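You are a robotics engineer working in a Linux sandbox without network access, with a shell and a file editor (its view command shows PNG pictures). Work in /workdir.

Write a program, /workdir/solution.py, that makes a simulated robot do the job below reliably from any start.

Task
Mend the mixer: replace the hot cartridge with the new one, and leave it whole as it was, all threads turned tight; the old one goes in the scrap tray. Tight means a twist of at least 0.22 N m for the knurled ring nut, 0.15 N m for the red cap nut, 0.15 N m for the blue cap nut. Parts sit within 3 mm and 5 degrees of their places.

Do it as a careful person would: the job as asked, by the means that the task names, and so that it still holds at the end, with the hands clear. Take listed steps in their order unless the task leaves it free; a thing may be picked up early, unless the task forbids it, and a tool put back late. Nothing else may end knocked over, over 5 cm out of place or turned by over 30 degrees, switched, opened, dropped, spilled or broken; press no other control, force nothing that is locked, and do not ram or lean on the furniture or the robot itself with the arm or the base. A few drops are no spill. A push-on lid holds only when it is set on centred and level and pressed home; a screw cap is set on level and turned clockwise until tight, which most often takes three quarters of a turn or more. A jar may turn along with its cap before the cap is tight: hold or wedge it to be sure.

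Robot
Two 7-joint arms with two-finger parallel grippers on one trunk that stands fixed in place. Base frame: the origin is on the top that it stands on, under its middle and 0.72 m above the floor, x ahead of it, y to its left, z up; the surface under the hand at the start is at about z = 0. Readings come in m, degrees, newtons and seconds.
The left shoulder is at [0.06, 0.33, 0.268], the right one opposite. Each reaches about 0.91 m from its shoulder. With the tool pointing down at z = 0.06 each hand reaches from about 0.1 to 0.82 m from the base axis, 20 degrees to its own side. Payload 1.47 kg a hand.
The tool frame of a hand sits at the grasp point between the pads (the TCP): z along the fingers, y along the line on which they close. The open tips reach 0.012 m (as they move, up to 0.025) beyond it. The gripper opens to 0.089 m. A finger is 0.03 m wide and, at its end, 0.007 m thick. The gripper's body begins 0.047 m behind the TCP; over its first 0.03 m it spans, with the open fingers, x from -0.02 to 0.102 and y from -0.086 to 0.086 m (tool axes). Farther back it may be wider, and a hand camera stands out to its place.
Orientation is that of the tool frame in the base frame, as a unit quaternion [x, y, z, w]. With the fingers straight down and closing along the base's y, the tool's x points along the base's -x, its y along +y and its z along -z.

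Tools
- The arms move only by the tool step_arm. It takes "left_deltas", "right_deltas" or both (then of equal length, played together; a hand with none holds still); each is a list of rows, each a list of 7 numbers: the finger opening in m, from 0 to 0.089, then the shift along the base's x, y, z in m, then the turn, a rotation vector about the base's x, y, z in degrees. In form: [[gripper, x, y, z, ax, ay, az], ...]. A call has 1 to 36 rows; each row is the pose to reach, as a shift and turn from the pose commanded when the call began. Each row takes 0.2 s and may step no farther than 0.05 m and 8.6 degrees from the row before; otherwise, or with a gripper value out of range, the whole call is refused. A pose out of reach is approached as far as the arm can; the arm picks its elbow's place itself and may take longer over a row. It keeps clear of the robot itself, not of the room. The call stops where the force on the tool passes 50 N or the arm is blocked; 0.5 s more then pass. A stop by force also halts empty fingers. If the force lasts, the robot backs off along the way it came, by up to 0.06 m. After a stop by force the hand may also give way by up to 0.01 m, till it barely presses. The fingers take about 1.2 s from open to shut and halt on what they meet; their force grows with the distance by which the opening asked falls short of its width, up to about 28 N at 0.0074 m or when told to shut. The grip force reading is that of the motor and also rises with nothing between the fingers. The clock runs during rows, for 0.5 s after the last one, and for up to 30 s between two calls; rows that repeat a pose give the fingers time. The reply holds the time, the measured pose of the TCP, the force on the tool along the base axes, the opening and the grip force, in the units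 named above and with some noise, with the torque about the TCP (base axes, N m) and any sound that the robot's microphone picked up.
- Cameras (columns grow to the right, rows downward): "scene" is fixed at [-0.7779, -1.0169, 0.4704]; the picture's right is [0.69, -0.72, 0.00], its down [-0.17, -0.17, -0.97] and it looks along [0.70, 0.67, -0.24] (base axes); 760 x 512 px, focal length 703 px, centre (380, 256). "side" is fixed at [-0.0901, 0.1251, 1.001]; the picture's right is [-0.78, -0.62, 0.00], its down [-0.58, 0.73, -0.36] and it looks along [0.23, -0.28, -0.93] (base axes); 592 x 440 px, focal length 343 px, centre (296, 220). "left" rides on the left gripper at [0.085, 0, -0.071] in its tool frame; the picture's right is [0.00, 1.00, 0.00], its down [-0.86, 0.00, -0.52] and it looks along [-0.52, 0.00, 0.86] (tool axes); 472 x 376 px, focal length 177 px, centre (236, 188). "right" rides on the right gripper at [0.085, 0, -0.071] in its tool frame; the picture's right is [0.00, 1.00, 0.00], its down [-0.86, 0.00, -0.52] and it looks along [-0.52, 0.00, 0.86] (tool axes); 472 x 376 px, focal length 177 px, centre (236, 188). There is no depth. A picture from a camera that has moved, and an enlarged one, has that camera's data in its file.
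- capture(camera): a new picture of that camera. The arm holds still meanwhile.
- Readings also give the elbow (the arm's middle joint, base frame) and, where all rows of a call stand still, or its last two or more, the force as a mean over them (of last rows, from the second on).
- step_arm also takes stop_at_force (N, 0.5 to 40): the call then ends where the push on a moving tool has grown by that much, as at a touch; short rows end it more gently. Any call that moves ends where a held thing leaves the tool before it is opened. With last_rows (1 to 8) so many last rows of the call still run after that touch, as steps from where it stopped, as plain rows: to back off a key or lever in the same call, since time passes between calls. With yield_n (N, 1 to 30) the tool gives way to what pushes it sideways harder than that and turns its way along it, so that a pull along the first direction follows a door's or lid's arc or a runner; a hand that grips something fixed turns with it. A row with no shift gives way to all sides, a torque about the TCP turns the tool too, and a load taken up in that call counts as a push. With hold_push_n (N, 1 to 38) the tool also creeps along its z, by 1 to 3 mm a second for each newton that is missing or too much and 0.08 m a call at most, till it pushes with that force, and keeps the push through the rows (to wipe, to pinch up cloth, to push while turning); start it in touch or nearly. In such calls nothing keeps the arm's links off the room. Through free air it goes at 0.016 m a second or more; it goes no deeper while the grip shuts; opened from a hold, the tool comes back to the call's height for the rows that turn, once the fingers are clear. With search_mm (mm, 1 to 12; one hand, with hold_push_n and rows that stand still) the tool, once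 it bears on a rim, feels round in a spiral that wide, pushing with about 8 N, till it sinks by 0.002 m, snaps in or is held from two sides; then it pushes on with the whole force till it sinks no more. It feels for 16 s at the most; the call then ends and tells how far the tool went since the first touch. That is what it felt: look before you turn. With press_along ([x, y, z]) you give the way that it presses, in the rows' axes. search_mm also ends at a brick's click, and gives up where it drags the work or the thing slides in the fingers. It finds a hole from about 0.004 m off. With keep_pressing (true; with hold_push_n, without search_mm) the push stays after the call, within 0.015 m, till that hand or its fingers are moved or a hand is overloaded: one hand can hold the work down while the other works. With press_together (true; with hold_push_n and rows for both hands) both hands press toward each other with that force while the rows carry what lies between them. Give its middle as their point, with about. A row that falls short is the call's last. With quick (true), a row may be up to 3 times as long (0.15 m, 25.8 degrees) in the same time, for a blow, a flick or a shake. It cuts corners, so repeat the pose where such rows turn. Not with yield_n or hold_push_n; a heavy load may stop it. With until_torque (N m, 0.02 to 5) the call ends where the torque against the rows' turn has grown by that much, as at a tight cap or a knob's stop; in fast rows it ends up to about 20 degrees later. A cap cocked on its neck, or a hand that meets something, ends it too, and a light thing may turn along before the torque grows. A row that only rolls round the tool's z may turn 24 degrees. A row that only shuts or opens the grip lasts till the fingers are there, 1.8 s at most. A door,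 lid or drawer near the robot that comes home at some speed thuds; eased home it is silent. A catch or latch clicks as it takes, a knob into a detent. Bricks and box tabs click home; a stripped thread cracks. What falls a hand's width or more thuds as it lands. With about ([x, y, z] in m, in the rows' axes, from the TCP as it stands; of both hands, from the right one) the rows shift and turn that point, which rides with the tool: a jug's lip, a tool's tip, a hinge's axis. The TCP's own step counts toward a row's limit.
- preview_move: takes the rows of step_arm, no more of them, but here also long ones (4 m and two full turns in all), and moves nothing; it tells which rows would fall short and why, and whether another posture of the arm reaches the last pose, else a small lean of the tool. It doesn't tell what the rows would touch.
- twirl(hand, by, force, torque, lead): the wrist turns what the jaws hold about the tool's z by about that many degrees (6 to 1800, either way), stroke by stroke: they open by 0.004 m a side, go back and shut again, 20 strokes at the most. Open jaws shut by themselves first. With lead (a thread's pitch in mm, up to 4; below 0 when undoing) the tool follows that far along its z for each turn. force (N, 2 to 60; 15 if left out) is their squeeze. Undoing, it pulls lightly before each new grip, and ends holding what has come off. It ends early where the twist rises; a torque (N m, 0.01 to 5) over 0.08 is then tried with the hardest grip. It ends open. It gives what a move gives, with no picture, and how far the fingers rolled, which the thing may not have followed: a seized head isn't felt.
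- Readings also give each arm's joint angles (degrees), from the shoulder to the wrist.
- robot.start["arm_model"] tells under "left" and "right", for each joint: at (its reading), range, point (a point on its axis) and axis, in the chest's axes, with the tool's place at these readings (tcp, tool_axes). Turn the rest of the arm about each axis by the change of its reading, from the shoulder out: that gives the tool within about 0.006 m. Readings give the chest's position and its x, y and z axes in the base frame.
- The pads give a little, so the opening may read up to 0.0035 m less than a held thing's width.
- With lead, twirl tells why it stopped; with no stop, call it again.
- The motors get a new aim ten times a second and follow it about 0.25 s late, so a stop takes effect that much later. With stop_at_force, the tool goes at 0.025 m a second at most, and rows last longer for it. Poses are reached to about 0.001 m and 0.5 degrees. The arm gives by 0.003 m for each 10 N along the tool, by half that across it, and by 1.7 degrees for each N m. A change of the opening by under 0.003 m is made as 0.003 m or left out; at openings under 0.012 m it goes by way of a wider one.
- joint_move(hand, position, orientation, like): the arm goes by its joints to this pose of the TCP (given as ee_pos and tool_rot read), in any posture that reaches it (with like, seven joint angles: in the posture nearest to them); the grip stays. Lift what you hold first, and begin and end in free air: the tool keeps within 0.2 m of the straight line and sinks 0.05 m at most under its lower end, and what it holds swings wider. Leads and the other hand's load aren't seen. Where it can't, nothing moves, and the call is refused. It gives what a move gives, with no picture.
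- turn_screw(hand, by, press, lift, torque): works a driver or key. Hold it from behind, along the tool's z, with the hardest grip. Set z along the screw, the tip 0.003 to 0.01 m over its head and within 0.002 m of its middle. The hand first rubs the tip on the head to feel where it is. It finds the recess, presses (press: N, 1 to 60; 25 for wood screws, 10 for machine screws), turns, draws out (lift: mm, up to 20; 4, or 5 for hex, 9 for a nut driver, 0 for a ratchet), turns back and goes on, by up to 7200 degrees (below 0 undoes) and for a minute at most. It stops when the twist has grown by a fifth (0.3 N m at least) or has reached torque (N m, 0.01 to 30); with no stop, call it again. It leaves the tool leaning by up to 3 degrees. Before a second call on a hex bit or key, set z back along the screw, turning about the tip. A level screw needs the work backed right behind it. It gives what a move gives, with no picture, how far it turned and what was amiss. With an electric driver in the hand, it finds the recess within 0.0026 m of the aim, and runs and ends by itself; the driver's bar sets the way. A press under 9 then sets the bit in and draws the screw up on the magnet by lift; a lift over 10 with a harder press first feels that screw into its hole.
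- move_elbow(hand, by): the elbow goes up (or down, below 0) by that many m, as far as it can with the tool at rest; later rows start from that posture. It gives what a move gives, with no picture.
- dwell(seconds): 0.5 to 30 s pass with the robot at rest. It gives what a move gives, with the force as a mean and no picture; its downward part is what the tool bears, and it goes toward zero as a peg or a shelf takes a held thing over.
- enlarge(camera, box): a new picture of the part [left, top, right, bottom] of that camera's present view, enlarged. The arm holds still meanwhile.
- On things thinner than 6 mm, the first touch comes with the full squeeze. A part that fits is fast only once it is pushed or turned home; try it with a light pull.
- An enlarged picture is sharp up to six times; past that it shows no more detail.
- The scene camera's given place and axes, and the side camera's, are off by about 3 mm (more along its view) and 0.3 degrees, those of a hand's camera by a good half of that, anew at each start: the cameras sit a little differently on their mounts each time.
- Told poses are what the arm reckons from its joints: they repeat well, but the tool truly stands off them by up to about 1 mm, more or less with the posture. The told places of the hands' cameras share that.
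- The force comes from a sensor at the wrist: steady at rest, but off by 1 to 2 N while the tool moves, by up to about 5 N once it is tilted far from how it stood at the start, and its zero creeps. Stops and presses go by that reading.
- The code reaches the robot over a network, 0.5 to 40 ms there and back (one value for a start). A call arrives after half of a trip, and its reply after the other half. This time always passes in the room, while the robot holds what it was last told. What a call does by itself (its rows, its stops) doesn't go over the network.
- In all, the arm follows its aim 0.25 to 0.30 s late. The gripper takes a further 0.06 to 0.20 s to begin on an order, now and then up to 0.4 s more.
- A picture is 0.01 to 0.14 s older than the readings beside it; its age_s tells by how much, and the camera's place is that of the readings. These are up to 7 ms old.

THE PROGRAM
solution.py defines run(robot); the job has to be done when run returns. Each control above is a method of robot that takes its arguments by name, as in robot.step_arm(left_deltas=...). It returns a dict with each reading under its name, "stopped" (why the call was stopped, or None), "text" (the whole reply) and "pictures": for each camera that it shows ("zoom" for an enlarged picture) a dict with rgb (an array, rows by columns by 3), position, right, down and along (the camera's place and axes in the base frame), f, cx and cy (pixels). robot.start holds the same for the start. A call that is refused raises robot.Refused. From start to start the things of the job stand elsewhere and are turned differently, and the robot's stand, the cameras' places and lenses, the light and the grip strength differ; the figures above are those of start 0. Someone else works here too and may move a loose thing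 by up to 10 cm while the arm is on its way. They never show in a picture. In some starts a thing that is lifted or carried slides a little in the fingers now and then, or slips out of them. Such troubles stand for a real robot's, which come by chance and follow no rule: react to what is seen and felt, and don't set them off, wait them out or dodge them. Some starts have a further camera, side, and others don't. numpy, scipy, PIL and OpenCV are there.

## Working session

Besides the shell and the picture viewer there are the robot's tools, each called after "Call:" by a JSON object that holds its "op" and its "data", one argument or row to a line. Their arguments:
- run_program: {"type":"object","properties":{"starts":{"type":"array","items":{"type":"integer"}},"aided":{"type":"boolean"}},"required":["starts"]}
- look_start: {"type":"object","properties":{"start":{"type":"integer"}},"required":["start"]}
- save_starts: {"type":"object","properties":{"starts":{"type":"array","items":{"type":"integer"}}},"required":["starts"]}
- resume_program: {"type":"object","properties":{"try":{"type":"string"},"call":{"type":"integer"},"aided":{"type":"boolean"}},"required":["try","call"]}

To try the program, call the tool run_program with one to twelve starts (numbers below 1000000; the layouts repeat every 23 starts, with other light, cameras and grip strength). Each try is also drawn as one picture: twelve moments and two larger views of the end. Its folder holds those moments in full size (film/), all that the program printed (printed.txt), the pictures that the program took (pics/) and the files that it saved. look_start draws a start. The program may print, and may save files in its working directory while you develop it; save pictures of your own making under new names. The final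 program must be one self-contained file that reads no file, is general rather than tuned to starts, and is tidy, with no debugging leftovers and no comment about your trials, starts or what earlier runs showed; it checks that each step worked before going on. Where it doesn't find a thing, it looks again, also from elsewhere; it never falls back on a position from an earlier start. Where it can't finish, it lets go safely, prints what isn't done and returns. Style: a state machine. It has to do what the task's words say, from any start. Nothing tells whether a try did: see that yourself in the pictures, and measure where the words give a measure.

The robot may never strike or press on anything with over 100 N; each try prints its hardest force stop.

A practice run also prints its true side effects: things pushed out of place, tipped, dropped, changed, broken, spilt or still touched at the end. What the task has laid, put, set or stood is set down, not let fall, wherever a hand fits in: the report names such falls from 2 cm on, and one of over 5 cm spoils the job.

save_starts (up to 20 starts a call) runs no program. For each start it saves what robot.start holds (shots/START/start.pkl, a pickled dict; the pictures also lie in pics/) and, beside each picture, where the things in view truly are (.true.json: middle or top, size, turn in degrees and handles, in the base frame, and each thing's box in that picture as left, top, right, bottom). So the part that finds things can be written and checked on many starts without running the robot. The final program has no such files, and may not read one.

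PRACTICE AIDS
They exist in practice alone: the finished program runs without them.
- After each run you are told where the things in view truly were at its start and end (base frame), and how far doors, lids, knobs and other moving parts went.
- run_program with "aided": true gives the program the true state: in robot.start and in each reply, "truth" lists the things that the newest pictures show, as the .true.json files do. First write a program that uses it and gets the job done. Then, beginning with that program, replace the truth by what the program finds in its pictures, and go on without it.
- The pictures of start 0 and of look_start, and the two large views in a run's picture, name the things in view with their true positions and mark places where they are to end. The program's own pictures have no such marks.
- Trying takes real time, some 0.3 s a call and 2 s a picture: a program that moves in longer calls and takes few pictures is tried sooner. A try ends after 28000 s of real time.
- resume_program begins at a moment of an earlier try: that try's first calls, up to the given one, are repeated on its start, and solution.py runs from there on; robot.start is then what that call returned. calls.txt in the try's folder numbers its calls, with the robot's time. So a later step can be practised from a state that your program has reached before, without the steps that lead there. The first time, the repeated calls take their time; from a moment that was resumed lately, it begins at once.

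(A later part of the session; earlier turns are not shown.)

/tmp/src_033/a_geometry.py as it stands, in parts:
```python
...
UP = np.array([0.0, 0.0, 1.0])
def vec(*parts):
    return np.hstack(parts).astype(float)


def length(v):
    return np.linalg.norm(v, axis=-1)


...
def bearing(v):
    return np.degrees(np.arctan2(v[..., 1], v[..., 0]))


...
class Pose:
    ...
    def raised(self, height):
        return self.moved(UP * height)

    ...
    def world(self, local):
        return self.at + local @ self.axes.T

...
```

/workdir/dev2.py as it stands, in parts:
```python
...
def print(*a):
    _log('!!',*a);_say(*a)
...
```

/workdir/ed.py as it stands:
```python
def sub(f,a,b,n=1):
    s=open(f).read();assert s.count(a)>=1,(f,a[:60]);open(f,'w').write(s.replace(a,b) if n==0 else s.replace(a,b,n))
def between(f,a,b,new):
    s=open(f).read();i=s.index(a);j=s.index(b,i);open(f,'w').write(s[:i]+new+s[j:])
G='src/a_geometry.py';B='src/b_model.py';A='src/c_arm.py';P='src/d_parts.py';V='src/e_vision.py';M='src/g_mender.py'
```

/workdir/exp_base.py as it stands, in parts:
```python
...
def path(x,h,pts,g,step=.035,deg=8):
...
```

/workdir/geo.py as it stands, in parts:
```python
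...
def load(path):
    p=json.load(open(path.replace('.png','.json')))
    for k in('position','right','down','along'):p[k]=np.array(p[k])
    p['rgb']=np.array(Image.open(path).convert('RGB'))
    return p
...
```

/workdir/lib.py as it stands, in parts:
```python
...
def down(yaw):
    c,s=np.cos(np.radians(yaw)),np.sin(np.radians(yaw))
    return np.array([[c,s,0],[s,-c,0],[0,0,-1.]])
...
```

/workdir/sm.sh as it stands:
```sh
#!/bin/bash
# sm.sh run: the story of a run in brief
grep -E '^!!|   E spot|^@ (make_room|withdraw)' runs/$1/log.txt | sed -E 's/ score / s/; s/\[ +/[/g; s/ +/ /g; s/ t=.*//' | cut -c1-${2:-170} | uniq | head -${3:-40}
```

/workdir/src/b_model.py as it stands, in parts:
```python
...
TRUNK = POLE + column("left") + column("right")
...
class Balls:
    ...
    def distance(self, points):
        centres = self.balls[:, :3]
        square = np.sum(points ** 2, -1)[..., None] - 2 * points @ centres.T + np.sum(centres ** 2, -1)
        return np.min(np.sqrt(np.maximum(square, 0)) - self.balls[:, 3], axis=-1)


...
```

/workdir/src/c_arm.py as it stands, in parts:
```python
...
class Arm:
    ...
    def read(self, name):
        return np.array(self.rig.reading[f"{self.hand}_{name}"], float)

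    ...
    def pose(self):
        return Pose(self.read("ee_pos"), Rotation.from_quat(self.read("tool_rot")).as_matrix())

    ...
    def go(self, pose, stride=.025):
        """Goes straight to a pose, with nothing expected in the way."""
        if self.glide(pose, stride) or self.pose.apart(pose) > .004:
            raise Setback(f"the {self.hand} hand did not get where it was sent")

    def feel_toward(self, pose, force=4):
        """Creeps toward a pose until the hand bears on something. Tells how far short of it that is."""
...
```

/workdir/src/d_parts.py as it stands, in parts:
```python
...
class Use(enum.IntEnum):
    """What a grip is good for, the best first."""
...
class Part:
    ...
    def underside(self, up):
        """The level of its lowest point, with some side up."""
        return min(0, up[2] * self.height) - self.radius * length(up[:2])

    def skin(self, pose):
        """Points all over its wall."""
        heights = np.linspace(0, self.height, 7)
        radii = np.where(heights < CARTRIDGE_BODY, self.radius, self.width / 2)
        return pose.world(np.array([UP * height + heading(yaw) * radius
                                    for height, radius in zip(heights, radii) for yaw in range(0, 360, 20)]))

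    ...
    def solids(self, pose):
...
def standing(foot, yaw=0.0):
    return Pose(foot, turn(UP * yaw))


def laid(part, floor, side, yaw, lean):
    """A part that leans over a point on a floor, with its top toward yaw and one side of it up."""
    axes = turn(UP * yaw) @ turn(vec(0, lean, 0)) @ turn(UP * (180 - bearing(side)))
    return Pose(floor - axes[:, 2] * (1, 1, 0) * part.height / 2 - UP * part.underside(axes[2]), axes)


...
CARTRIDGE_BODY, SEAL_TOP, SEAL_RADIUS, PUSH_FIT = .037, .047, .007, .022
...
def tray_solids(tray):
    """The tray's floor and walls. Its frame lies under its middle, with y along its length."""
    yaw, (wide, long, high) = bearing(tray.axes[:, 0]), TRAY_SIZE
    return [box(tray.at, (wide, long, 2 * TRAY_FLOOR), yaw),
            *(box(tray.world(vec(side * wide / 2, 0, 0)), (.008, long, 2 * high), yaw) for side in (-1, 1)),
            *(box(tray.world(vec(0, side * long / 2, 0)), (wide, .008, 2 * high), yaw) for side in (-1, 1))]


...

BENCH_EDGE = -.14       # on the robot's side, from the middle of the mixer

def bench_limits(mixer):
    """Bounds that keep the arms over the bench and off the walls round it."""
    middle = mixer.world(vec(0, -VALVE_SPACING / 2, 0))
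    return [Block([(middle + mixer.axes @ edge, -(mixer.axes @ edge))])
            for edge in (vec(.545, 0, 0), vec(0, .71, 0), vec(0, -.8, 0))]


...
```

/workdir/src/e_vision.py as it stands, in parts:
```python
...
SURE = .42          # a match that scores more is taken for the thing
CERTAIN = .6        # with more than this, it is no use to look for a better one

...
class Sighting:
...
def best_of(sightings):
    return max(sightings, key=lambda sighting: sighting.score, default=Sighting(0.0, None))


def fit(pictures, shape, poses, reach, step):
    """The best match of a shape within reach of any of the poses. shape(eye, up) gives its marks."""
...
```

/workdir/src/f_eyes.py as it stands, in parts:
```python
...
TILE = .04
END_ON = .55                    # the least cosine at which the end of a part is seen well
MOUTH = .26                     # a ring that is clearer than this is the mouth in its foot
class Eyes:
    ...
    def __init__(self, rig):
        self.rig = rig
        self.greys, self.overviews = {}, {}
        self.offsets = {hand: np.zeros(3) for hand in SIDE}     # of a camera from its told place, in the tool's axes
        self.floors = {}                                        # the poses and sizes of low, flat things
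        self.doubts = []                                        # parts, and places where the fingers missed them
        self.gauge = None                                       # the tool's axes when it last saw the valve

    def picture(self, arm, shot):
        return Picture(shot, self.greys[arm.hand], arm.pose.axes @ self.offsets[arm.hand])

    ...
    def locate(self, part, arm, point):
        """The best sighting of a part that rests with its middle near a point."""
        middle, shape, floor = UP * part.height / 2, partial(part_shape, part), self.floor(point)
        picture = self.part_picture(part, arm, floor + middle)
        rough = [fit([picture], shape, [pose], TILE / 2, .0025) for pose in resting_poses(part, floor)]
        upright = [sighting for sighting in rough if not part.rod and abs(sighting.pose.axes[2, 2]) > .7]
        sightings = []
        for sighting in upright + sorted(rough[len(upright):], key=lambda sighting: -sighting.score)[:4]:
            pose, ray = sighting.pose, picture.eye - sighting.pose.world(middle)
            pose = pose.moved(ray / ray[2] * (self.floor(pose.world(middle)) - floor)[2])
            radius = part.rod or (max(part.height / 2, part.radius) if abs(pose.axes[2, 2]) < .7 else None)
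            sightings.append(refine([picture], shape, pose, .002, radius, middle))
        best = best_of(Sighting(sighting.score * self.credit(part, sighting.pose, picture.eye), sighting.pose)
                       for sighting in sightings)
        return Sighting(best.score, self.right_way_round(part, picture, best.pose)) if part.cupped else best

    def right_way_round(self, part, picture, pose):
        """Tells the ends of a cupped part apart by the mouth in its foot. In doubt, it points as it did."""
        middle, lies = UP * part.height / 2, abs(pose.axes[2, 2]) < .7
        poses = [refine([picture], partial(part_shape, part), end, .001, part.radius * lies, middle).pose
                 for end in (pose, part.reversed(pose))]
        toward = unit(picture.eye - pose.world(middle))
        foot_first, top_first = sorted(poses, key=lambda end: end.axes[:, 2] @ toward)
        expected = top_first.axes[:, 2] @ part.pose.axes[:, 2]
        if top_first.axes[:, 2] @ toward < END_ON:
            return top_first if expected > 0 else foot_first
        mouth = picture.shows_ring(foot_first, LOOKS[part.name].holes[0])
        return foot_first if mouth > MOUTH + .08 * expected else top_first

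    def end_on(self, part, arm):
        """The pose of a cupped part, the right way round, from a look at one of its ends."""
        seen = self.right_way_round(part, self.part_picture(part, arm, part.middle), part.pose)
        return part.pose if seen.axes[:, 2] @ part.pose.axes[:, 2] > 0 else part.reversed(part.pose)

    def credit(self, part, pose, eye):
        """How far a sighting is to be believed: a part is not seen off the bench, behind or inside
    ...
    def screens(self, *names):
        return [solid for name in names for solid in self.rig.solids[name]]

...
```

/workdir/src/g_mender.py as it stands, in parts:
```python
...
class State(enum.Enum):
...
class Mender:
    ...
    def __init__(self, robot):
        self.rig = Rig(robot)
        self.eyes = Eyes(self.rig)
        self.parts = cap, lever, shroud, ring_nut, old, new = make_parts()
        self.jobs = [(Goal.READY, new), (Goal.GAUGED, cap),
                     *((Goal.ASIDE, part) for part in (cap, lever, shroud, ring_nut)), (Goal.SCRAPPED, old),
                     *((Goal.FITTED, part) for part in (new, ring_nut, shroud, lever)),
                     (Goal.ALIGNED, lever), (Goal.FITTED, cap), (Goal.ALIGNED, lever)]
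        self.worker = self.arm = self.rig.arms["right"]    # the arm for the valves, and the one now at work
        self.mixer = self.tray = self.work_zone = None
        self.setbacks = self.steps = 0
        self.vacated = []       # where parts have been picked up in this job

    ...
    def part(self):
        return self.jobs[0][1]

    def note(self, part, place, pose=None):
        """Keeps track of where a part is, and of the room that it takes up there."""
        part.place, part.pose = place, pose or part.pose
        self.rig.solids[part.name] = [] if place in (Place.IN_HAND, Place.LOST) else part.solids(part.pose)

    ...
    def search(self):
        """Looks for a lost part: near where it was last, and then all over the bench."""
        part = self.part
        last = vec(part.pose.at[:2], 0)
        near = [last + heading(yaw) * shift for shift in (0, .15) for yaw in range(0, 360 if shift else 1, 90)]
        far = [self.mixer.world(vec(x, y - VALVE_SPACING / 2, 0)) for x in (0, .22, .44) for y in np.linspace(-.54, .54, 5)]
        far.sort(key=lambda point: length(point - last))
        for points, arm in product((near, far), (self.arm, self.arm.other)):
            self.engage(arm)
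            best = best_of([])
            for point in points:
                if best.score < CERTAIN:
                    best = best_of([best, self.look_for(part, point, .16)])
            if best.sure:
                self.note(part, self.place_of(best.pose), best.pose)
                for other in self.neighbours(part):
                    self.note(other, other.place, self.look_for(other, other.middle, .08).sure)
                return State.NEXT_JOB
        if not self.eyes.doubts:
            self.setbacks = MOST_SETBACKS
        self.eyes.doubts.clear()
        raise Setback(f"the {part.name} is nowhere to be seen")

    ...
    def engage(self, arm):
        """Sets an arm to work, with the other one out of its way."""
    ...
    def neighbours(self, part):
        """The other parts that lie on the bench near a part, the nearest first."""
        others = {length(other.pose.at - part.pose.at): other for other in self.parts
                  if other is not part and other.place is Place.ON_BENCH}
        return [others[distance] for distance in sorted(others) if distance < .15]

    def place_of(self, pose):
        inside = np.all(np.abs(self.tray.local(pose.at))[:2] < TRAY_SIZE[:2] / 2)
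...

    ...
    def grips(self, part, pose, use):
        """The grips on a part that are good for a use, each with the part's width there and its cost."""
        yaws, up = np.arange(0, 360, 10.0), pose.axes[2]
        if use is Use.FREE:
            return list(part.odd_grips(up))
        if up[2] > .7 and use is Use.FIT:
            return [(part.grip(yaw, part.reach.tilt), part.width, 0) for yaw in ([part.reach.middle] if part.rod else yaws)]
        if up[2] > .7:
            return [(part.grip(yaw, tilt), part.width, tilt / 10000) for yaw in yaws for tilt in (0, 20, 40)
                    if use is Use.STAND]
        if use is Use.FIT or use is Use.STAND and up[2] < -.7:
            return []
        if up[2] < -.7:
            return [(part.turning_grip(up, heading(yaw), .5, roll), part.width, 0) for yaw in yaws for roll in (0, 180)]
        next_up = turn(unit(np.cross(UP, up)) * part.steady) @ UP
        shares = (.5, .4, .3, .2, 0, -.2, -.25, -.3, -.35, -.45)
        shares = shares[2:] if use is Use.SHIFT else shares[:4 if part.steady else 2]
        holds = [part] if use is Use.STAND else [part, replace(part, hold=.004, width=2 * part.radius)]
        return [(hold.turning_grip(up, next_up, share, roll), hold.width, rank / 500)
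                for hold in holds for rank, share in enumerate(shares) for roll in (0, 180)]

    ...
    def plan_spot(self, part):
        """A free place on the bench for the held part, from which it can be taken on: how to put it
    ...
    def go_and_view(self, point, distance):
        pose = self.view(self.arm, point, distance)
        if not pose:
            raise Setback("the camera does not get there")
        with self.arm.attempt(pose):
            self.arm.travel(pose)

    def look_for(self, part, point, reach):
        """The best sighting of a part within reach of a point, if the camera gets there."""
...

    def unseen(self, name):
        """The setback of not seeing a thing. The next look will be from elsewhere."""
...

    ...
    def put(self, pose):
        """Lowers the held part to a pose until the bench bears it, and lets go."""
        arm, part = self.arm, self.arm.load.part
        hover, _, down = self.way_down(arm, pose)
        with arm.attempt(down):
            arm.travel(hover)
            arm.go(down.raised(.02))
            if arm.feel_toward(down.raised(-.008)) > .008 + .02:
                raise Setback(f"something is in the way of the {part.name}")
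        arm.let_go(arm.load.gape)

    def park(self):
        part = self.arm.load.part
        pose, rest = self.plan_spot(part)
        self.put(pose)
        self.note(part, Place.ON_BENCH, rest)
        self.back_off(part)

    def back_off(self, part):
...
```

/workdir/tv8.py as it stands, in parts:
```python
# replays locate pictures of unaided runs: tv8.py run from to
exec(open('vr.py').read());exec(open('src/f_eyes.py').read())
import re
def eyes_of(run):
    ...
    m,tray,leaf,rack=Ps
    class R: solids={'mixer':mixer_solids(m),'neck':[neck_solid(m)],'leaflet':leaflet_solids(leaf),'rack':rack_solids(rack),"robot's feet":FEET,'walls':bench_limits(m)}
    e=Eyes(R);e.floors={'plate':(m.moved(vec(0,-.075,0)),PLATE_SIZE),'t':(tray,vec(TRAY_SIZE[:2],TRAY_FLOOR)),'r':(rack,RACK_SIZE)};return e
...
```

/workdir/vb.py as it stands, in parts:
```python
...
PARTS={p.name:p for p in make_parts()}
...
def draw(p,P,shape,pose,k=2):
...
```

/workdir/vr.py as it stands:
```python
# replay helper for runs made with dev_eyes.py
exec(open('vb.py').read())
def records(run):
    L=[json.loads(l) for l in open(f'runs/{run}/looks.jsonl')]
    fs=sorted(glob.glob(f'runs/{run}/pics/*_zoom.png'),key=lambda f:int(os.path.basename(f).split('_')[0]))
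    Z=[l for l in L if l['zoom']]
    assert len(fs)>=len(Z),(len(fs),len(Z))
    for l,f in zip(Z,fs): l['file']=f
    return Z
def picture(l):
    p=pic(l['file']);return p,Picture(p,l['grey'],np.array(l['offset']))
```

View /tmp/m1.png

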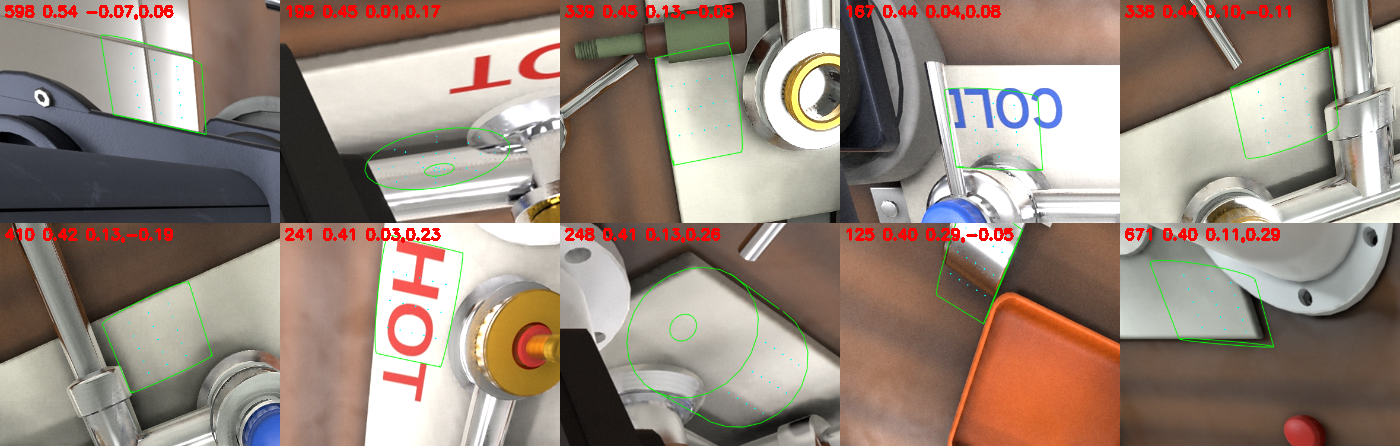

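```bash
cd /workdir && python - <<'E'
from ed import *
F='src/f_eyes.py'
sub(P,"BENCH_EDGE = -.14 ","BENCH_EDGE = -.125")
sub(V,"""CERTAIN = .6 ""","""LIKELY = .5         # with more than this, it is no use to look farther off
CERTAIN = .6 """)
between(M,"        for points, arm in product((near, far)","        if not self.eyes.doubts:",'''        best = best_of([])
        for points, arm in product((near, far), (self.arm, self.arm.other)):
            if best.score < LIKELY:
                self.engage(arm)
                for point in points:
                    if best.score < CERTAIN:
                        best = best_of([best, self.look_for(part, point, .16)])
        if best.sure:
            self.note(part, self.place_of(best.pose), best.pose)
            for other in self.neighbours(part):
                self.note(other, other.place, self.look_for(other, other.middle, .08).sure)
            return State.NEXT_JOB
''')
sub(M,"""        if not pose:
            raise self.unseen(part.name)
        if part.cupped""","""        if not pose:
            self.eyes.doubts.append((part, part.middle))
            raise self.unseen(part.name)
        if part.cupped""")
sub(F,"# parts, and places where the fingers missed them","# parts, and places where they were missed")
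E
./sm.sh 036_start144 150 60 | grep -v 'E spot shroud' ; grep -n -B6 -A3 'did not get where' runs/036_start144/log.txt | head -40 | cut -c1-330
```

```text
 E spot new cartridge [0.119 0.111 0.008] x0.0 z[0. 0. 1.] s0.65 TRUE [0.119, 0.111, 0.047] yaw 164.0 tilt 0 err [-0. 0. 0.]
 E spot new cartridge [0.1172 0.1115 0.008 ] x0.0 z[0. 0. 1.] s0.62 TRUE [0.119, 0.111, 0.047] yaw 164.0 tilt 0 err [-1.8 0.5 0. ]
!! DROP red cap nut at [0.1763 0.2756 0.0961] stride 0.04
!! SET_DOWN: the red cap nut slipped from the fingers
 E spot red cap nut [0.179 0.2804 0.012 ] x151.8 z[1. 0.01 0. ] s0.64 TRUE [0.188, 0.281, 0.011] yaw 93.0 tilt 88 err [-1. -0.5 1. ]
 E spot new cartridge [0.1992 0.2185 0. ] x0.0 z[0. 0. 1.] s0.81 TRUE [0.2, 0.219, 0.039] yaw 140.0 tilt 0 err [-0.8 -0.5 0. ]
!! LIFT_OFF: the lever slipped from the fingers
!! SET_DOWN: the shroud slipped from the fingers
 E spot lever [0.3402 0.0008 0. ] x143.3 z[0. 0. 1.] s0.75 TRUE [0.323, 0.013, 0.009] yaw -127.0 tilt 0 err [-0.4 0.9 0. ]
!! DROP new cartridge at [0.2046 0.2188 0.1357] stride 0.04
!! FIT: the new cartridge slipped from the fingers
 E spot new cartridge [0.1943 0.2639 0.01 ] x164.3 z[0.97 0.23 0. ] s0.71 TRUE [0.234, 0.272, 0.01] yaw -76.0 tilt 90 err [-1.8 0.8 0. ]
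 E spot red cap nut [0.1765 0.2824 0.012 ] x14.8 z[0.99 0.1 0. ] s0.63 TRUE [0.186, 0.284, 0.011] yaw 96.0 tilt 88 err [-1.5 -0.7 1. ]
!! PICK_UP: the new cartridge slipped from the fingers
 E spot new cartridge [0.1958 0.2677 0.01 ] x164.7 z[0.97 0.23 0. ] s0.71 TRUE [0.235, 0.277, 0.01] yaw -76.0 tilt 90 err [-1.3 -0.2 0. ]
 E spot red cap nut [0.1767 0.2825 0.012 ] x23.2 z[1. 0.06 0. ] s0.65 TRUE [0.186, 0.284, 0.011] yaw 95.0 tilt 88 err [-1.3 -1. 1. ]
!! DROP new cartridge at [0.2391 -0.0398 0.1353] stride 0.04
!! SET_DOWN: the new cartridge slipped from the fingers
 E spot new cartridge [0.2821 -0.2078 0.014 ] x-22.7 z[-0.99 -0.11 0. ] s0.11 TRUE [0.044, -0.081, 0.01] yaw -140.0 tilt 90 err [199.3 -131. 4. ]
 E spot new cartridge [0.2734 -0.1774 0.014 ] x-129.1 z[0.18 0.98 0. ] s0.14 TRUE [0.044, -0.081, 0.01] yaw -140.0 tilt 90 err [236.3 -58. 4. ]
 E spot new cartridge [0.2631 -0.0173 0. ] x0.0 z[0. 0. 1.] s0.27 TRUE [0.044, -0.081, 0.01] yaw -140.0 tilt 90 err [219.1 63.7 29. ]
 E spot new cartridge [0.0693 -0.1113 0.01 ] x-78.7 z[-0.65 0.76 0. ] s0.38 TRUE [0.044, -0.081, 0.01] yaw -140.0 tilt 90 err [0.1 -0.5 0. ]
 E spot new cartridge None s0.00 TRUE [0.044, -0.081, 0.01] yaw -140.0 tilt 90 err [20.3 306. 20. ]
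 E spot new cartridge [0.2643 -0.026 0. ] x0.0 z[0. 0. 1.] s0.17 TRUE [0.044, -0.081, 0.01] yaw -140.0 tilt 90 err [220.3 55. 29. ]
 E spot new cartridge [0.2686 -0.1745 0.014 ] x91.9 z[0.51 -0.86 0. ] s0.15 TRUE [0.044, -0.081, 0.01] yaw -140.0 tilt 90 err [244.6 -127. 4. ]
 E spot new cartridge [0.2641 -0.0175 0. ] x0.0 z[0. 0. 1.] s0.25 TRUE [0.044, -0.081, 0.01] yaw -140.0 tilt 90 err [220.1 63.5 29. ]
 E spot new cartridge [0.0684 -0.1116 0.01 ] x-79.4 z[-0.64 0.77 0. ] s0.66 TRUE [0.044, -0.081, 0.01] yaw -140.0 tilt 90 err [-0.4 -0.5 0. ]
!! DROP new cartridge at [0.0704 0.2029 0.1599] stride 0.04
!! FIT: the new cartridge slipped from the fingers
!! SEAT: the new cartridge is not home in the valve
 E spot new cartridge [0.0236 0.2255 0.008 ] x0.0 z[0. 0. 1.] s0.12 TRUE [0.182, 0.229, 0.01] yaw 104.0 tilt 90 err [-158.4 -3.5 37. ]
 E spot new cartridge [0.1417 0.2191 0.01 ] x165.0 z[0.97 0.24 0. ] s0.69 TRUE [0.182, 0.229, 0.01] yaw 104.0 tilt 90 err [-2.4 -0.5 0. ]
 E spot red cap nut [0.1765 0.2824 0.012 ] x155.4 z[1. 0.07 0. ] s0.65 TRUE [0.186, 0.284, 0.011] yaw 95.0 tilt 88 err [-1.5 -1. 1. ]
!! SET_DOWN: the right hand did not get where it was sent
!! PICK_UP: the fingers met something on their way to the new cartridge
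!! DROP ring nut at [0.2248 0.0675 0.1255] stride 0.04
!! FIT: the ring nut slipped from the fingers
 E spot ring nut [0.1476 0.0905 0.019 ] x179.6 z[0.88 0.48 0. ] s0.67 TRUE [0.161, 0.095, 0.019] yaw 118.0 tilt 90 err [-2. 1.7 0. ]
!! SET_DOWN: the right hand did not get where it was sent
!! DROP ring nut at [0.4266 -0.0898 0.0715] stride 0.01
!! PICK_UP: the ring nut slipped from the fingers
 E spot ring nut [0.4347 -0.087 0. ] x0.0 z[0. 0. 1.] s0.82 TRUE [0.435, -0.087, 0.013] yaw -168.0 tilt 0 err [-0.3 0. 0. ]
 E spot lever [0.3415 -0.0007 0. ] x142.5 z[0. 0. 1.] s0.76 TRUE [0.323, 0.013, 0.009] yaw -127.0 tilt 0 err [1.1 -0.3 0. ]
!! DROP ring nut at [0.2893 -0.0379 0.137 ] stride 0.04
!! FIT: the ring nut slipped from the fingers
 E spot ring nut [0.2634 -0.2014 0.004 ] x0.0 z[0. 0. 1.] s0.18 
 E spot ring nut [0.4046 -0.0149 0.026 ] x180.0 z[0. 0. -1.] s0.72 
 E spot lever [0.3397 0.0008 0. ] x143.0 z[0. 0. 1.] s0.74 
!! DROP ring nut at [0.4141 -0.148 0.0875] stride 0.04
!! SET_DOWN: the ring nut slipped from the fingers
 E spot ring nut [0.4094 -0.1635 0. ] x0.0 z[0. 0. 1.] s0.76 TRUE [0.41, -0.163, 0.013] yaw -69.0 tilt 0 err [-0.6 -0.5 0. ]
!! PICK_UP: the shroud is not to be seen
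479-  #428 step_6 r t=789.5 p=[0.2126, 0.2358, 0.0819] F=[0.0, -0.7, -0.7] Mz=-0.04 o=0.0076 g=28.2 q=[70, 39, -1, 85, 17, 67, -132]   
480-@ set_down new cartridge call 428 t=789.5 cpu=93
481-  #429 joint r t=805.1 p=[0.2323, 0.0189, 0.1454] F=[0.1, -0.5, -0.4] Mz=-0.01 o=0.0076 g=28.1 q=[71, -8, -4, 140, -10, 49, -72]   
482-  #430 joint r t=807.1 p=[0.344, -0.2312, 0.1595] F=[0.3, -0.5, -0.5] Mz=-0.06 o=0.0076 g=28.3 q=[37, 1, -1, 130, -22, 86, -14]   
483-  #431 joint r t=810.0 p=[0.3683, -0.0713, 0.0825] F=[0.3, -0.3, -0.8] Mz=0.0 o=0.0076 g=28.1 q=[36, -2, 8, 148, -34, 28, 88]   
484-  #432 step_2 r t=811.0 p=[0.3696, -0.0698, 0.0578] F=[-1.4, -0.4, 9.8] Mz=-0.04 o=0.0076 g=27.5 q=[35, 3, 7, 148, -42, 24, 96]   
485:!! SET_DOWN: the right hand did not get where it was sent
486-@ recover new cartridge call 432 t=811.0 cpu=106
487-@ set_down new cartridge call 432 t=811.0 cpu=106
488-  #433 joint r t=816.0 p=[0.3713, -0.0635, 0.0814] F=[0.0, -0.1, -0.7] Mz=-0.03 o=0.0076 g=27.8 q=[37, 2, 9, 143, -32, 35, 103]   
489-  #434 step_2 r t=817.0 p=[0.3726, -0.0623, 0.057] F=[-1.7, -1.3, 8.4] Mz=-0.06 o=0.0076 g=27.8 q=[37, 6, 8, 143, -38, 31, 108]   
490:!! SET_DOWN: the right hand did not get where it was sent
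491-@ recover new cartridge call 434 t=817.0 cpu=110
492-  #435 step_2 r t=818.0 p=[0.3712, -0.0635, 0.0667] F=[0.6, -0.3, -0.4] Mz=-0.03 o=0.0076 g=28.5 q=[37, 4, 9, 143, -35, 33, 105]   
493-@ set_down new cartridge call 435 t=818.0 cpu=110
494-  #436 joint r t=823.8 p=[0.3673, -0.0802, 0.0819] F=[0.2, -0.2, -0.6] Mz=-0.01 o=0.0076 g=27.9 q=[34, -4, 7, 153, -34, 20, 72]   
495-  #437 step_2 r t=824.7 p=[0.3675, -0.0791, 0.0563] F=[-1.1, -1.6, 7.9] Mz=-0.03 o=0.0076 g=28.4 q=[32, 1, 7, 152, -46, 16, 82]   
496:!! SET_DOWN: the right hand did not get where it was sent
497-@ recover new cartridge call 437 t=824.7 cpu=115
498-@ set_down new cartridge call 437 t=824.7 cpu=115
499-  #438 joint r t=831.0 p=[0.3684, -0.0881, 0.0824] F=[-0.1, -0.3, -0.7] Mz=0.0 o=0.0076 g=28.1 q=[33, -6, 4, 157, -28, 14, 49]   
500-  #439 step_2 r t=832.0 p=[0.3691, -0.087, 0.0564] F=[-0.6, -1.5, 7.9] Mz=-0.04 o=0.0076 g=28.2 q=[29, 0, 5, 156, -44, 9, 62]   
501:!! SET_DOWN: the right hand did not get where it was sent
502-@ recover new cartridge call 439 t=832.0 cpu=120
503-@ set_down new cartridge call 439 t=832.0 cpu=120
504-  #440 joint r t=839.4 p=[0.4023, -0.1232, 0.0676] F=[-0.3, -0.5, -0.8] Mz=-0.01 o=0.0076 g=27.9 q=[26, 0, 6, 152, -5, 19, -14]   
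505-  #441 joint r t=841.6 p=[0.4002, -0.1133, 0.0824] F=[0.6, 0.0, -0.7] Mz=0.02 o=0.0076 g=27.8 q=[27, -1, 2, 148, 34, 29, -91]   
506-  #442 step_2 r t=842.6 p=[0.4036, -0.1116, 0.0626] F=[-3.8, -0.8, 21.0] Mz=-0.04 o=0.0076 g=27.8 q=[27, 3, 2, 148, 39, 24, -95]   
507:!! SET_DOWN: the right hand did not get where it was sent
508-@ recover new cartridge call 442 t=842.6 cpu=125
509-@ set_down new cartridge call 442 t=842.6 cpu=125
510-  #443 joint r t=848.9 p=[0.3915, -0.1122, 0.0818] F=[0.7, -0.5, -1.2] Mz=0.02 o=0.0076 g=27.6 q=[28, -4, 3, 152, 36, 22, -75]   
--
649-  #561 step_1 r t=1009.1 p=[0.4048, -0.0917, 0.0324] F=[0.1, 0.0, 0.9] Mz=-0.01 o=0.0374 g=27.4 q=[28, 28, 0, 113, 15, 66, 19]   
650-  #562 step_5 r t=1010.6 p=[0.4052, -0.0924, 0.0826] F=[0.3, -0.2, -0.3] Mz=-0.03 o=0.0374 g=27.7 q=[28, 23, 0, 112, 14, 73, 20]   
651-@ set_down ring nut call 562 t=1010.6 cpu=142
652-  #563 joint r t=1012.4 p=[0.4233, -0.0522, 0.0514] F=[0.1, 0.0, -0.3] Mz=-0.01 o=0.0374 g=28.3 q=[34, 14, 0, 134, 22, 31, 0]   
653-  #564 joint r t=1014.3 p=[0.4324, -0.0844, 0.0824] F=[0.2, -0.5, -0.7] Mz=0.01 o=0.0374 g=27.8 q=[47, 4, -7, 156, 25, -11, -15]   
654-  #565 step_2 r t=1015.2 p=[0.4352, -0.0816, 0.0646] F=[-3.1, -1.1, 20.2] Mz=0.03 o=0.0374 g=27.5 q=[37, 9, 1, 156, 15, -18, -7]   
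655:!! SET_DOWN: the right hand did not get where it was sent
```

```bash
cd /workdir && ./sm.sh 036_start143 150 60 | grep -v 'E spot shroud' | head -24; grep -n -B7 'met something on their way to the old' runs/036_start143/log.txt | head -34 | cut -c1-250
```

```text
 E spot new cartridge [0.1307 0.036 0. ] x0.0 z[0. 0. 1.] s0.62 TRUE [0.127, 0.038, 0.039] yaw -157.0 tilt 0 err [3.7 -2. 0. ]
 E spot new cartridge [0.1292 0.0373 0. ] x0.0 z[0. 0. 1.] s0.66 TRUE [0.127, 0.038, 0.039] yaw -157.0 tilt 0 err [2.2 -0.7 0. ]
!! DROP lever at [0.194 -0.0217 0.1077] stride 0.04
!! SET_DOWN: the lever slipped from the fingers
 E spot lever [0.1984 -0.0774 0. ] x-157.0 z[0. 0. 1.] s0.81 TRUE [0.177, -0.086, 0.009] yaw 113.0 tilt 180 err [1.2 0.1 0. ]
 E spot red cap nut [0.2188 -0.1457 0. ] x0.0 z[0. 0. 1.] s0.64 TRUE [0.218, -0.146, 0.008] yaw 129.0 tilt 0 err [0.8 0.3 0. ]
 E spot new cartridge [0.129 0.0375 0. ] x0.0 z[0. 0. 1.] s0.79 TRUE [0.127, 0.038, 0.039] yaw -157.0 tilt 0 err [2. -0.5 0. ]
!! DROP shroud at [0.1098 -0.0589 0.1576] stride 0.04
!! SET_DOWN: the shroud slipped from the fingers
 E spot lever [0.1982 -0.0784 0. ] x-157.4 z[0. 0. 1.] s0.80 TRUE [0.177, -0.086, 0.009] yaw 113.0 tilt 180 err [0.9 -0.8 0. ]
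 E spot red cap nut [0.2185 -0.1472 0. ] x0.0 z[0. 0. 1.] s0.68 TRUE [0.218, -0.146, 0.008] yaw 129.0 tilt 0 err [0.5 -1.2 0. ]
!! DROP old cartridge at [0.0656 -0.0743 0.1406] stride 0.008
!! LIFT_OFF: the old cartridge slipped from the fingers
!! LIFT_OFF: the fingers met something on their way to the old cartridge
!! LIFT_OFF: the fingers did not close on the old cartridge
 E spot old cartridge [0.0917 -0.1037 0.018 ] x148.2 z[1. -0.05 0. ] s0.71 TRUE [0.131, -0.106, 0.018] yaw -93.0 tilt 90 err [-0.4 0.3 0. ]
 E spot lever [0.1977 -0.0774 0. ] x-157.3 z[0. 0. 1.] s0.74 TRUE [0.177, -0.086, 0.009] yaw 113.0 tilt 180 err [0.4 0.1 0. ]
 E spot red cap nut [0.218 -0.1465 0. ] x0.0 z[0. 0. 1.] s0.70 TRUE [0.218, -0.146, 0.008] yaw 129.0 tilt 0 err [0. -0.5 0. ]
 E spot new cartridge [0.1282 0.0395 0. ] x0.0 z[0. 0. 1.] s0.79 TRUE [0.127, 0.038, 0.039] yaw -157.0 tilt 0 err [1.2 1.5 0. ]
!! DROP new cartridge at [0.0797 -0.0752 0.1597] stride 0.04
!! FIT: the new cartridge slipped from the fingers
 E spot new cartridge [0.1931 -0.141 0.01 ] x161.8 z[0.98 0.18 0. ] s0.60 TRUE [0.232, -0.134, 0.01] yaw -79.0 tilt 90 err [-0.6 0.2 0. ]
 E spot red cap nut [0.2275 -0.1622 0. ] x0.0 z[0. 0. 1.] s0.61 TRUE [0.228, -0.162, 0.008] yaw 126.0 tilt 0 err [-0.5 -0.2 0. ]
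 E spot lever [0.1997 -0.0749 0. ] x-159.8 z[0. 0. 1.] s0.77 TRUE [0.179, -0.082, 0.009] yaw 110.0 tilt 180 err [0.1 -0.5 0. ]
221-  #198 step_3 l t=451.7 p=[0.0654, -0.0748, 0.1722] F=[0.2, 0.0, -0.1] Mz=0.01 o=0.0 g=22.6 q=[80, -8, 9, 136, 2, 53, 35]   
222-  #199 step_1 l t=452.8 p=[0.0655, -0.0748, 0.1721] F=[0.2, 0.2, -0.2] Mz=0.01 o=0.0169 g=0.1 q=[80, -8, 9, 136, 2, 53, 35]   
223-@ lift_off old cartridge call 199 t=452.8 cpu=30
224-  #200 step_1 l t=453.8 p=[0.0655, -0.0748, 0.1721] F=[0.2, 0.1, -0.1] Mz=0.01 o=0.0209 g=0.0 q=[80, -8, 9, 136, 2, 53, 35]   
225-  #201 joint l t=454.7 p=[0.0648, -0.0754, 0.1516] F=[0.2, 0.0, 0.0] Mz=0.02 o=0.0209 g=0.1 q=[80, -6, 9, 137, 2, 49, 36]   
226-  #202 step_12 l t=457.4 p=[0.0655, -0.0755, 0.1169] F=[0.1, 0.0, 1.1] Mz=0.01 o=0.0209 g=0.0 q=[80, -2, 10, 140, 1, 43, 36] {'stop_a': 5} stopped in row 11 (left hand): the force on the tool changed by as much as was asked; the commanded pose no
227-  #203 step_4 l t=458.5 p=[0.0653, -0.0751, 0.1165] F=[0.1, 0.5, 0.9] Mz=0.01 o=0.0209 g=0.0 q=[80, -2, 10, 140, 1, 43, 36] {'stop_a': 5} stopped in row 3 (left hand): the force on the tool changed by as much as was asked; the commanded pose now 
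228:!! LIFT_OFF: the fingers met something on their way to the old cartridge
--
231-  #205 step_2 l t=460.6 p=[0.0651, -0.075, 0.1315] F=[0.2, 0.1, -0.2] Mz=0.01 o=0.0338 g=0.0 q=[79, -4, 10, 139, 1, 45, 36]   
232-  #206 step_2 l t=461.6 p=[0.0654, -0.0751, 0.147] F=[0.2, 0.1, -0.3] Mz=0.01 o=0.0338 g=0.1 q=[79, -6, 10, 138, 2, 48, 36]   
233-@ lift_off old cartridge call 206 t=461.6 cpu=30
234-  #207 step_1 l t=462.8 p=[0.0654, -0.0751, 0.147] F=[0.3, -0.1, -0.2] Mz=0.01 o=0.0209 g=0.1 q=[79, -6, 10, 138, 2, 48, 36]   
235-  #208 joint l t=463.7 p=[0.0654, -0.0752, 0.1515] F=[0.2, 0.1, -0.1] Mz=0.02 o=0.0209 g=0.1 q=[87, -6, 2, 137, 0, 49, 36]   
236-  #209 step_12 l t=466.4 p=[0.065, -0.0753, 0.1165] F=[0.3, -0.3, 0.2] Mz=0.01 o=0.0209 g=0.1 q=[86, -2, 3, 140, 0, 43, 36] {'stop_a': 5} stopped in row 11 (left hand): the force on the tool changed by as much as was asked; the commanded pose now
237-  #210 step_3 l t=467.4 p=[0.0651, -0.0748, 0.1163] F=[-0.3, 1.1, 2.5] Mz=0.01 o=0.0209 g=0.1 q=[86, -2, 3, 140, 0, 43, 36] {'stop_a': 5} stopped in row 2 (left hand): the force on the tool changed by as much as was asked; the commanded pose now 
238:!! LIFT_OFF: the fingers met something on their way to the old cartridge
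--
241-  #212 step_2 l t=469.6 p=[0.0649, -0.0747, 0.1314] F=[0.4, 0.1, -0.1] Mz=0.01 o=0.0338 g=0.0 q=[86, -4, 4, 139, 1, 45, 36]   
242-  #213 step_2 l t=470.5 p=[0.0649, -0.0749, 0.147] F=[0.3, 0.0, -0.3] Mz=0.01 o=0.0338 g=0.2 q=[85, -6, 4, 138, 1, 48, 36]   
243-@ lift_off old cartridge call 213 t=470.5 cpu=30
244-  #214 step_1 l t=471.7 p=[0.0649, -0.075, 0.1457] F=[0.2, -0.1, -0.2] Mz=0.01 o=0.0209 g=0.2 q=[85, -6, 4, 138, 1, 48, 36]   
245-  #215 joint l t=472.5 p=[0.0648, -0.0747, 0.1514] F=[0.2, 0.2, -0.3] Mz=0.01 o=0.0209 g=0.0 q=[85, -6, 4, 138, 1, 49, 36]   
246-  #216 step_12 l t=475.2 p=[0.0652, -0.0754, 0.1166] F=[0.2, 0.3, 0.8] Mz=0.01 o=0.0209 g=0.1 q=[85, -2, 4, 140, 1, 43, 36] {'stop_a': 5} stopped in row 11 (left hand): the force on the tool changed by as much as was asked; the commanded pose now
247-  #217 step_3 l t=476.2 p=[0.065, -0.0756, 0.1165] F=[0.1, 0.4, 1.1] Mz=0.01 o=0.0209 g=0.1 q=[85, -2, 5, 140, 1, 42, 36] {'stop_a': 5} stopped in row 2 (left hand): the force on the tool changed by as much as was asked; the commanded pose now li
248:!! LIFT_OFF: the fingers met something on their way to the old cartridge
--
251-  #219 step_2 l t=478.4 p=[0.065, -0.0752, 0.1318] F=[0.2, -0.2, 0.0] Mz=0.02 o=0.0338 g=0.1 q=[84, -4, 5, 139, 1, 45, 36]   
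252-  #220 step_2 l t=479.4 p=[0.0649, -0.0749, 0.1464] F=[0.3, 0.1, -0.3] Mz=0.01 o=0.0338 g=0.0 q=[84, -6, 5, 138, 1, 48, 36]   
253-@ lift_off old cartridge call 220 t=479.4 cpu=30
254-  #221 step_1 l t=480.3 p=[0.0649, -0.0749, 0.1466] F=[0.3, 0.0, -0.3] Mz=0.01 o=0.0209 g=0.0 q=[84, -6, 5, 138, 1, 48, 36]   
255-  #222 joint l t=481.1 p=[0.0648, -0.0757, 0.1517] F=[0.4, -0.1, -0.2] Mz=0.01 o=0.0209 g=0.1 q=[84, -6, 5, 137, 1, 49, 36]   
256-  #223 step_12 l t=484.0 p=[0.0649, -0.0746, 0.1143] F=[-0.1, 0.4, 0.0] Mz=0.01 o=0.0212 g=0.1 q=[84, -2, 6, 140, 1, 42, 36] {'stop_a': 5} stopped in row 12 (left hand): the force on the tool changed by as much as was asked; the commanded pose no
257-  #224 step_3 l t=485.0 p=[0.0658, -0.0748, 0.1146] F=[0.3, 0.0, -0.2] Mz=0.02 o=0.0209 g=0.0 q=[83, -2, 6, 140, 1, 42, 36] {'stop_a': 5} stopped in row 2 (left hand): the force on the tool changed by as much as was asked; the commanded pose now 
```

```bash
cd /workdir && python - <<'E'
from ed import *
sub(M,"""        self.vacated = []       # where parts have been picked up in this job""","""        self.bad_spots = []     # where, in this job, a part has been picked up or could not be put""")
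sub(M,"self.vacated","self.bad_spots",0)
sub(M,"costs += sum(length(spots - point) < .035 for point in self.bad_spots)","costs += sum(length((spots - point)[:, :2]) < reach for point, reach in self.bad_spots)")
sub(M,"self.bad_spots.append(part.middle * (1, 1, 0))","self.bad_spots.append((part.middle, .035))")
sub(M,"""        pose, rest = self.plan_spot(part)
        self.put(pose)
""","""        pose, rest = self.plan_spot(part)
        self.bad_spots.append((pose.at, .07))
        self.put(pose)
        self.bad_spots.pop()
""")
sub(M,"""            arm.go(down.raised(.02))
            if arm.feel_toward(down.raised(-.008)) > .008 + .02:""","""            if arm.feel_toward(down.raised(-.008)) > .008 + .02:""")
E
./sm.sh 036_start140 170 14; cat > t12.py <<'E'
exec(open('vr.py').read())
# locate pictures in which the true part leans
import pickle;out=[]
for run in sorted(os.path.basename(r) for r in glob.glob('runs/029_*')+glob.glob('runs/03[0-9]_*')):
    try: Z=records(run)
    except Exception: continue
    seen=set()
    for l in Z:
        if not l['tag'].startswith('locate') or not l['truth']: continue
        part=PARTS[l['tag'][7:]];p=json.load(open(l['file'][:-3]+'json'));eye=vec(p['position']);d=np.array(p['along'])+np.array(p['right'])*(236-p['cx'])/p['f']+np.array(p['down'])*(188-p['cy'])/p['f'];c=eye+d*(part.height/2-eye[2])/d[2]
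        for t in l['truth']:
            if t['name']==NAMES[part.name] and t['centre'][2]<.06 and length((c-t['centre'])[:2])<.04 and min(abs(t['tilt']-a) for a in (0,90,180))>4:
                key=(tuple(np.round(vec(t['centre'])*100)),tuple((eye*20).round()))
                if key not in seen: out.append((run,l['n'],l['file'],l['grey'],l['offset'],c,t,part.name));seen.add(key)
pickle.dump(out,open('/tmp/lean.pkl','wb'))
for o in out: print(o[0],o[1],o[-1],o[-2]['centre'],o[-2]['tilt'],o[-2]['yaw'])
E
python t12.py
```

```text
 E spot new cartridge [0.2225 0.2645 0. ] x0.0 z[0. 0. 1.] s0.67 TRUE [0.223, 0.264, 0.039] yaw -115.0 tilt 0 err [-0.5 0.5 0. ]
 E spot new cartridge None s0.00 TRUE [0.223, 0.264, 0.039] yaw -115.0 tilt 0 err [-158.5 -38. -9. ]
!! DROP red cap nut at [0.204 0.0382 0.1575] stride 0.04
!! SET_DOWN: the red cap nut slipped from the fingers
 E spot red cap nut [0.15 0.1039 0. ] x0.0 z[0. 0. 1.] s0.62 TRUE [0.151, 0.104, 0.008] yaw 159.0 tilt 0 err [-1. -0.1 0. ]
!! LIFT_OFF: the ring nut slipped from the fingers
!! DROP ring nut at [0.0681 0.2188 0.1136] stride 0.008
!! LIFT_OFF: the ring nut slipped from the fingers
!! DROP new cartridge at [0.2328 0.2585 0.134 ] stride 0.04
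!! FIT: the new cartridge slipped from the fingers
 E spot new cartridge [0.2614 0.2535 0. ] x0.0 z[0. 0. 1.] s0.31 TRUE [0.287, 0.249, 0.036] yaw -109.0 tilt 40 err [-25.6 4.5 3. ]
 E spot new cartridge [0.2781 0.249 0.01 ] x-47.6 z[-0.95 0.32 0. ] s0.17 TRUE [0.287, 0.249, 0.036] yaw -109.0 tilt 40 err [-45.8 12.5 -26. ]
 E spot new cartridge [0.2915 0.2349 0.01 ] x-62.9 z[-0.83 0.56 0. ] s0.27 TRUE [0.287, 0.249, 0.036] yaw -109.0 tilt 40 err [-27.8 7.7 -26. ]
 E spot new cartridge [0.0139 0.191 0.018 ] x-119.2 z[0.01 1. 0. ] s0.10 TRUE [0.287, 0.249, 0.036] yaw -109.0 tilt 40 err [-272.8 -19. -18. ]
032_start97 220 new cartridge [0.056, -0.027, 0.039] 53 104.0
032_start97 227 new cartridge [0.056, -0.028, 0.039] 53 104.0
032_start97 230 new cartridge [0.056, -0.028, 0.039] 53 104.0
036_start140 291 new cartridge [0.287, 0.249, 0.036] 40 -109.0
036_start140 297 new cartridge [0.287, 0.249, 0.036] 40 -109.0
036_start140 344 new cartridge [0.287, 0.249, 0.036] 40 -109.0
036_start140 394 new cartridge [0.287, 0.249, 0.036] 40 -109.0
036_start140 397 new cartridge [0.287, 0.249, 0.036] 40 -109.0
036_start143 583 shroud [0.259, -0.024, 0.028] 135 -108.0
```

```bash
cd /workdir && python - <<'E'
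from ed import *
F='src/f_eyes.py'
sub(F,"""                       for sighting in sightings)
        return Sighting(best.score, self.right_way_round(part, picture, best.pose)) if part.cupped else best
""","""                       for sighting in sightings)
        if SURE / 3 < best.score < LIKELY and not part.rod:
            best = best_of([best, self.leaning(part, picture, floor)])
        return Sighting(best.score, self.right_way_round(part, picture, best.pose)) if part.cupped else best

    def leaning(self, part, picture, floor):
        \"\"\"The best sighting of a part that has one end on a floor and the other against something.\"\"\"
        shape, side = partial(part_shape, part), vec(1, 0, 0)
        poses = [laid(part, floor, side, yaw, lean) for yaw in range(0, 360, 15) for lean in LEANS]
        sighting = fit([picture], shape, poses, TILE, .004)
        for step in (.003, .002, .001, .0005, .0003):
            axis, turns = sighting.pose.axes[:, 2], np.degrees(step / max(part.height / 2, part.radius)) * np.arange(-2, 3)
            floor = vec(sighting.pose.world(UP * part.height / 2)[:2], floor[2])
            poses = [laid(part, floor, side, yaw, lean) for yaw in bearing(axis) + turns
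                     for lean in np.degrees(np.arccos(axis[2])) + turns]
            sighting = fit([picture], shape, poses, 2 * step, step)
        props = self.screens(*self.rig.solids.keys() - {"table", part.name}) + TRUNK
        propped = min(prop.distance(part.skin(sighting.pose)).min() for prop in props) < .004
        return Sighting(sighting.score * self.credit(part, sighting.pose, picture.eye) * propped * .9, sighting.pose)
""")
sub(F,"""END_ON = .55 ""","""LEANS = (25, 40, 55, 70, 110, 125, 140, 155)
END_ON = .55 """)
sub(P,"""        return min(0, up[2] * self.height) - self.radius * length(up[:2])
""","""        rims = (0, self.radius), (min(self.height, CARTRIDGE_BODY), self.radius), (self.height, self.width / 2)
        return min(height * up[2] - radius * length(up[:2]) for height, radius in rims)
""")
sub(M,"        if up[2] > .7 and use is Use.FIT:","        if up[2] > .999 and use is Use.FIT:")
sub('tv8.py',"'walls':bench_limits(m)}","'walls':bench_limits(m),'tray':tray_solids(tray)}")
E
grep -n "underside\|replace(part" src/*.py | cut -c1-170
cat > t13.py <<'E'
exec(open('tv8.py').read().split("if __name__")[0])
import pickle;ims=[]
for run,n,f,grey,off,c,t,name in pickle.load(open('/tmp/lean.pkl','rb')):
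    e=eyes_of(run);part=PARTS[name];part.pose=standing(c);p,P=picture(dict(file=f,grey=grey,offset=off));e.close_up=lambda *a:P
    t0=time.time();s=e.locate(part,None,c);ax=s.pose.axes[:,2]
    print(run,n,name,'%.2f'%s.score,(1000*(s.pose.world(UP*part.height/2)-t['centre'])).round(1),'tilt %.0f/%d yaw %.0f/%d'%(np.degrees(np.arccos(ax[2])),t['tilt'],bearing(ax)-90,t['yaw']),round(time.time()-t0,1))
    ims.append(cv2.resize(draw(p,P,partial(part_shape,part),s.pose,1)[...,::-1],(280,223)))
while len(ims)%5: ims.append(ims[0]*0)
cv2.imwrite('/tmp/m.png',np.vstack([np.hstack(ims[k:k+5]) for k in range(0,len(ims),5)]))
E
python t13.py
```

```text
src/d_parts.py:122:        floors = [self.hold if side[2] > .99 else TIP_ROOM + self.underside(side) for side in (up, next_up)]
src/d_parts.py:141:            depth = min(.005, (point @ up - corner - self.underside(up) - LEAST_TIP_ROOM) / (back @ up))
src/d_parts.py:146:    def underside(self, up):
src/d_parts.py:191:    return Pose(floor - axes[:, 2] * (1, 1, 0) * part.height / 2 - UP * part.underside(axes[2]), axes)
src/g_mender.py:484:        holds = [part] if use is Use.STAND else [part, replace(part, hold=.004, width=2 * part.radius)]
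032_start97 220 new cartridge 0.55 [ -0.6   1.5 -21. ] tilt 90/53 yaw -263/104 0.5
032_start97 227 new cartridge 0.34 [45.4  2.6  8.6] tilt 25/53 yaw -111/104 2.4
032_start97 230 new cartridge 0.31 [31.6 18.8  9.1] tilt 19/53 yaw -6/104 2.4
036_start140 291 new cartridge 0.59 [-1.6  0.1  1.3] tilt 36/40 yaw -102/-109 2.5
036_start140 297 new cartridge 0.62 [-1.7  0.6  1.4] tilt 36/40 yaw -98/-109 2.5
036_start140 344 new cartridge 0.29 [-29.    4.8 -26. ] tilt 90/40 yaw -269/-109 2.5
036_start140 394 new cartridge 0.63 [-0.8 -0.3  1. ] tilt 38/40 yaw -104/-109 2.7
036_start140 397 new cartridge 0.61 [-0.9  2.9  1.7] tilt 35/40 yaw -94/-109 2.5
036_start143 583 shroud 0.41 [ -0.6  -4.8 -10. ] tilt 0/135 yaw 90/-108 1.2
```

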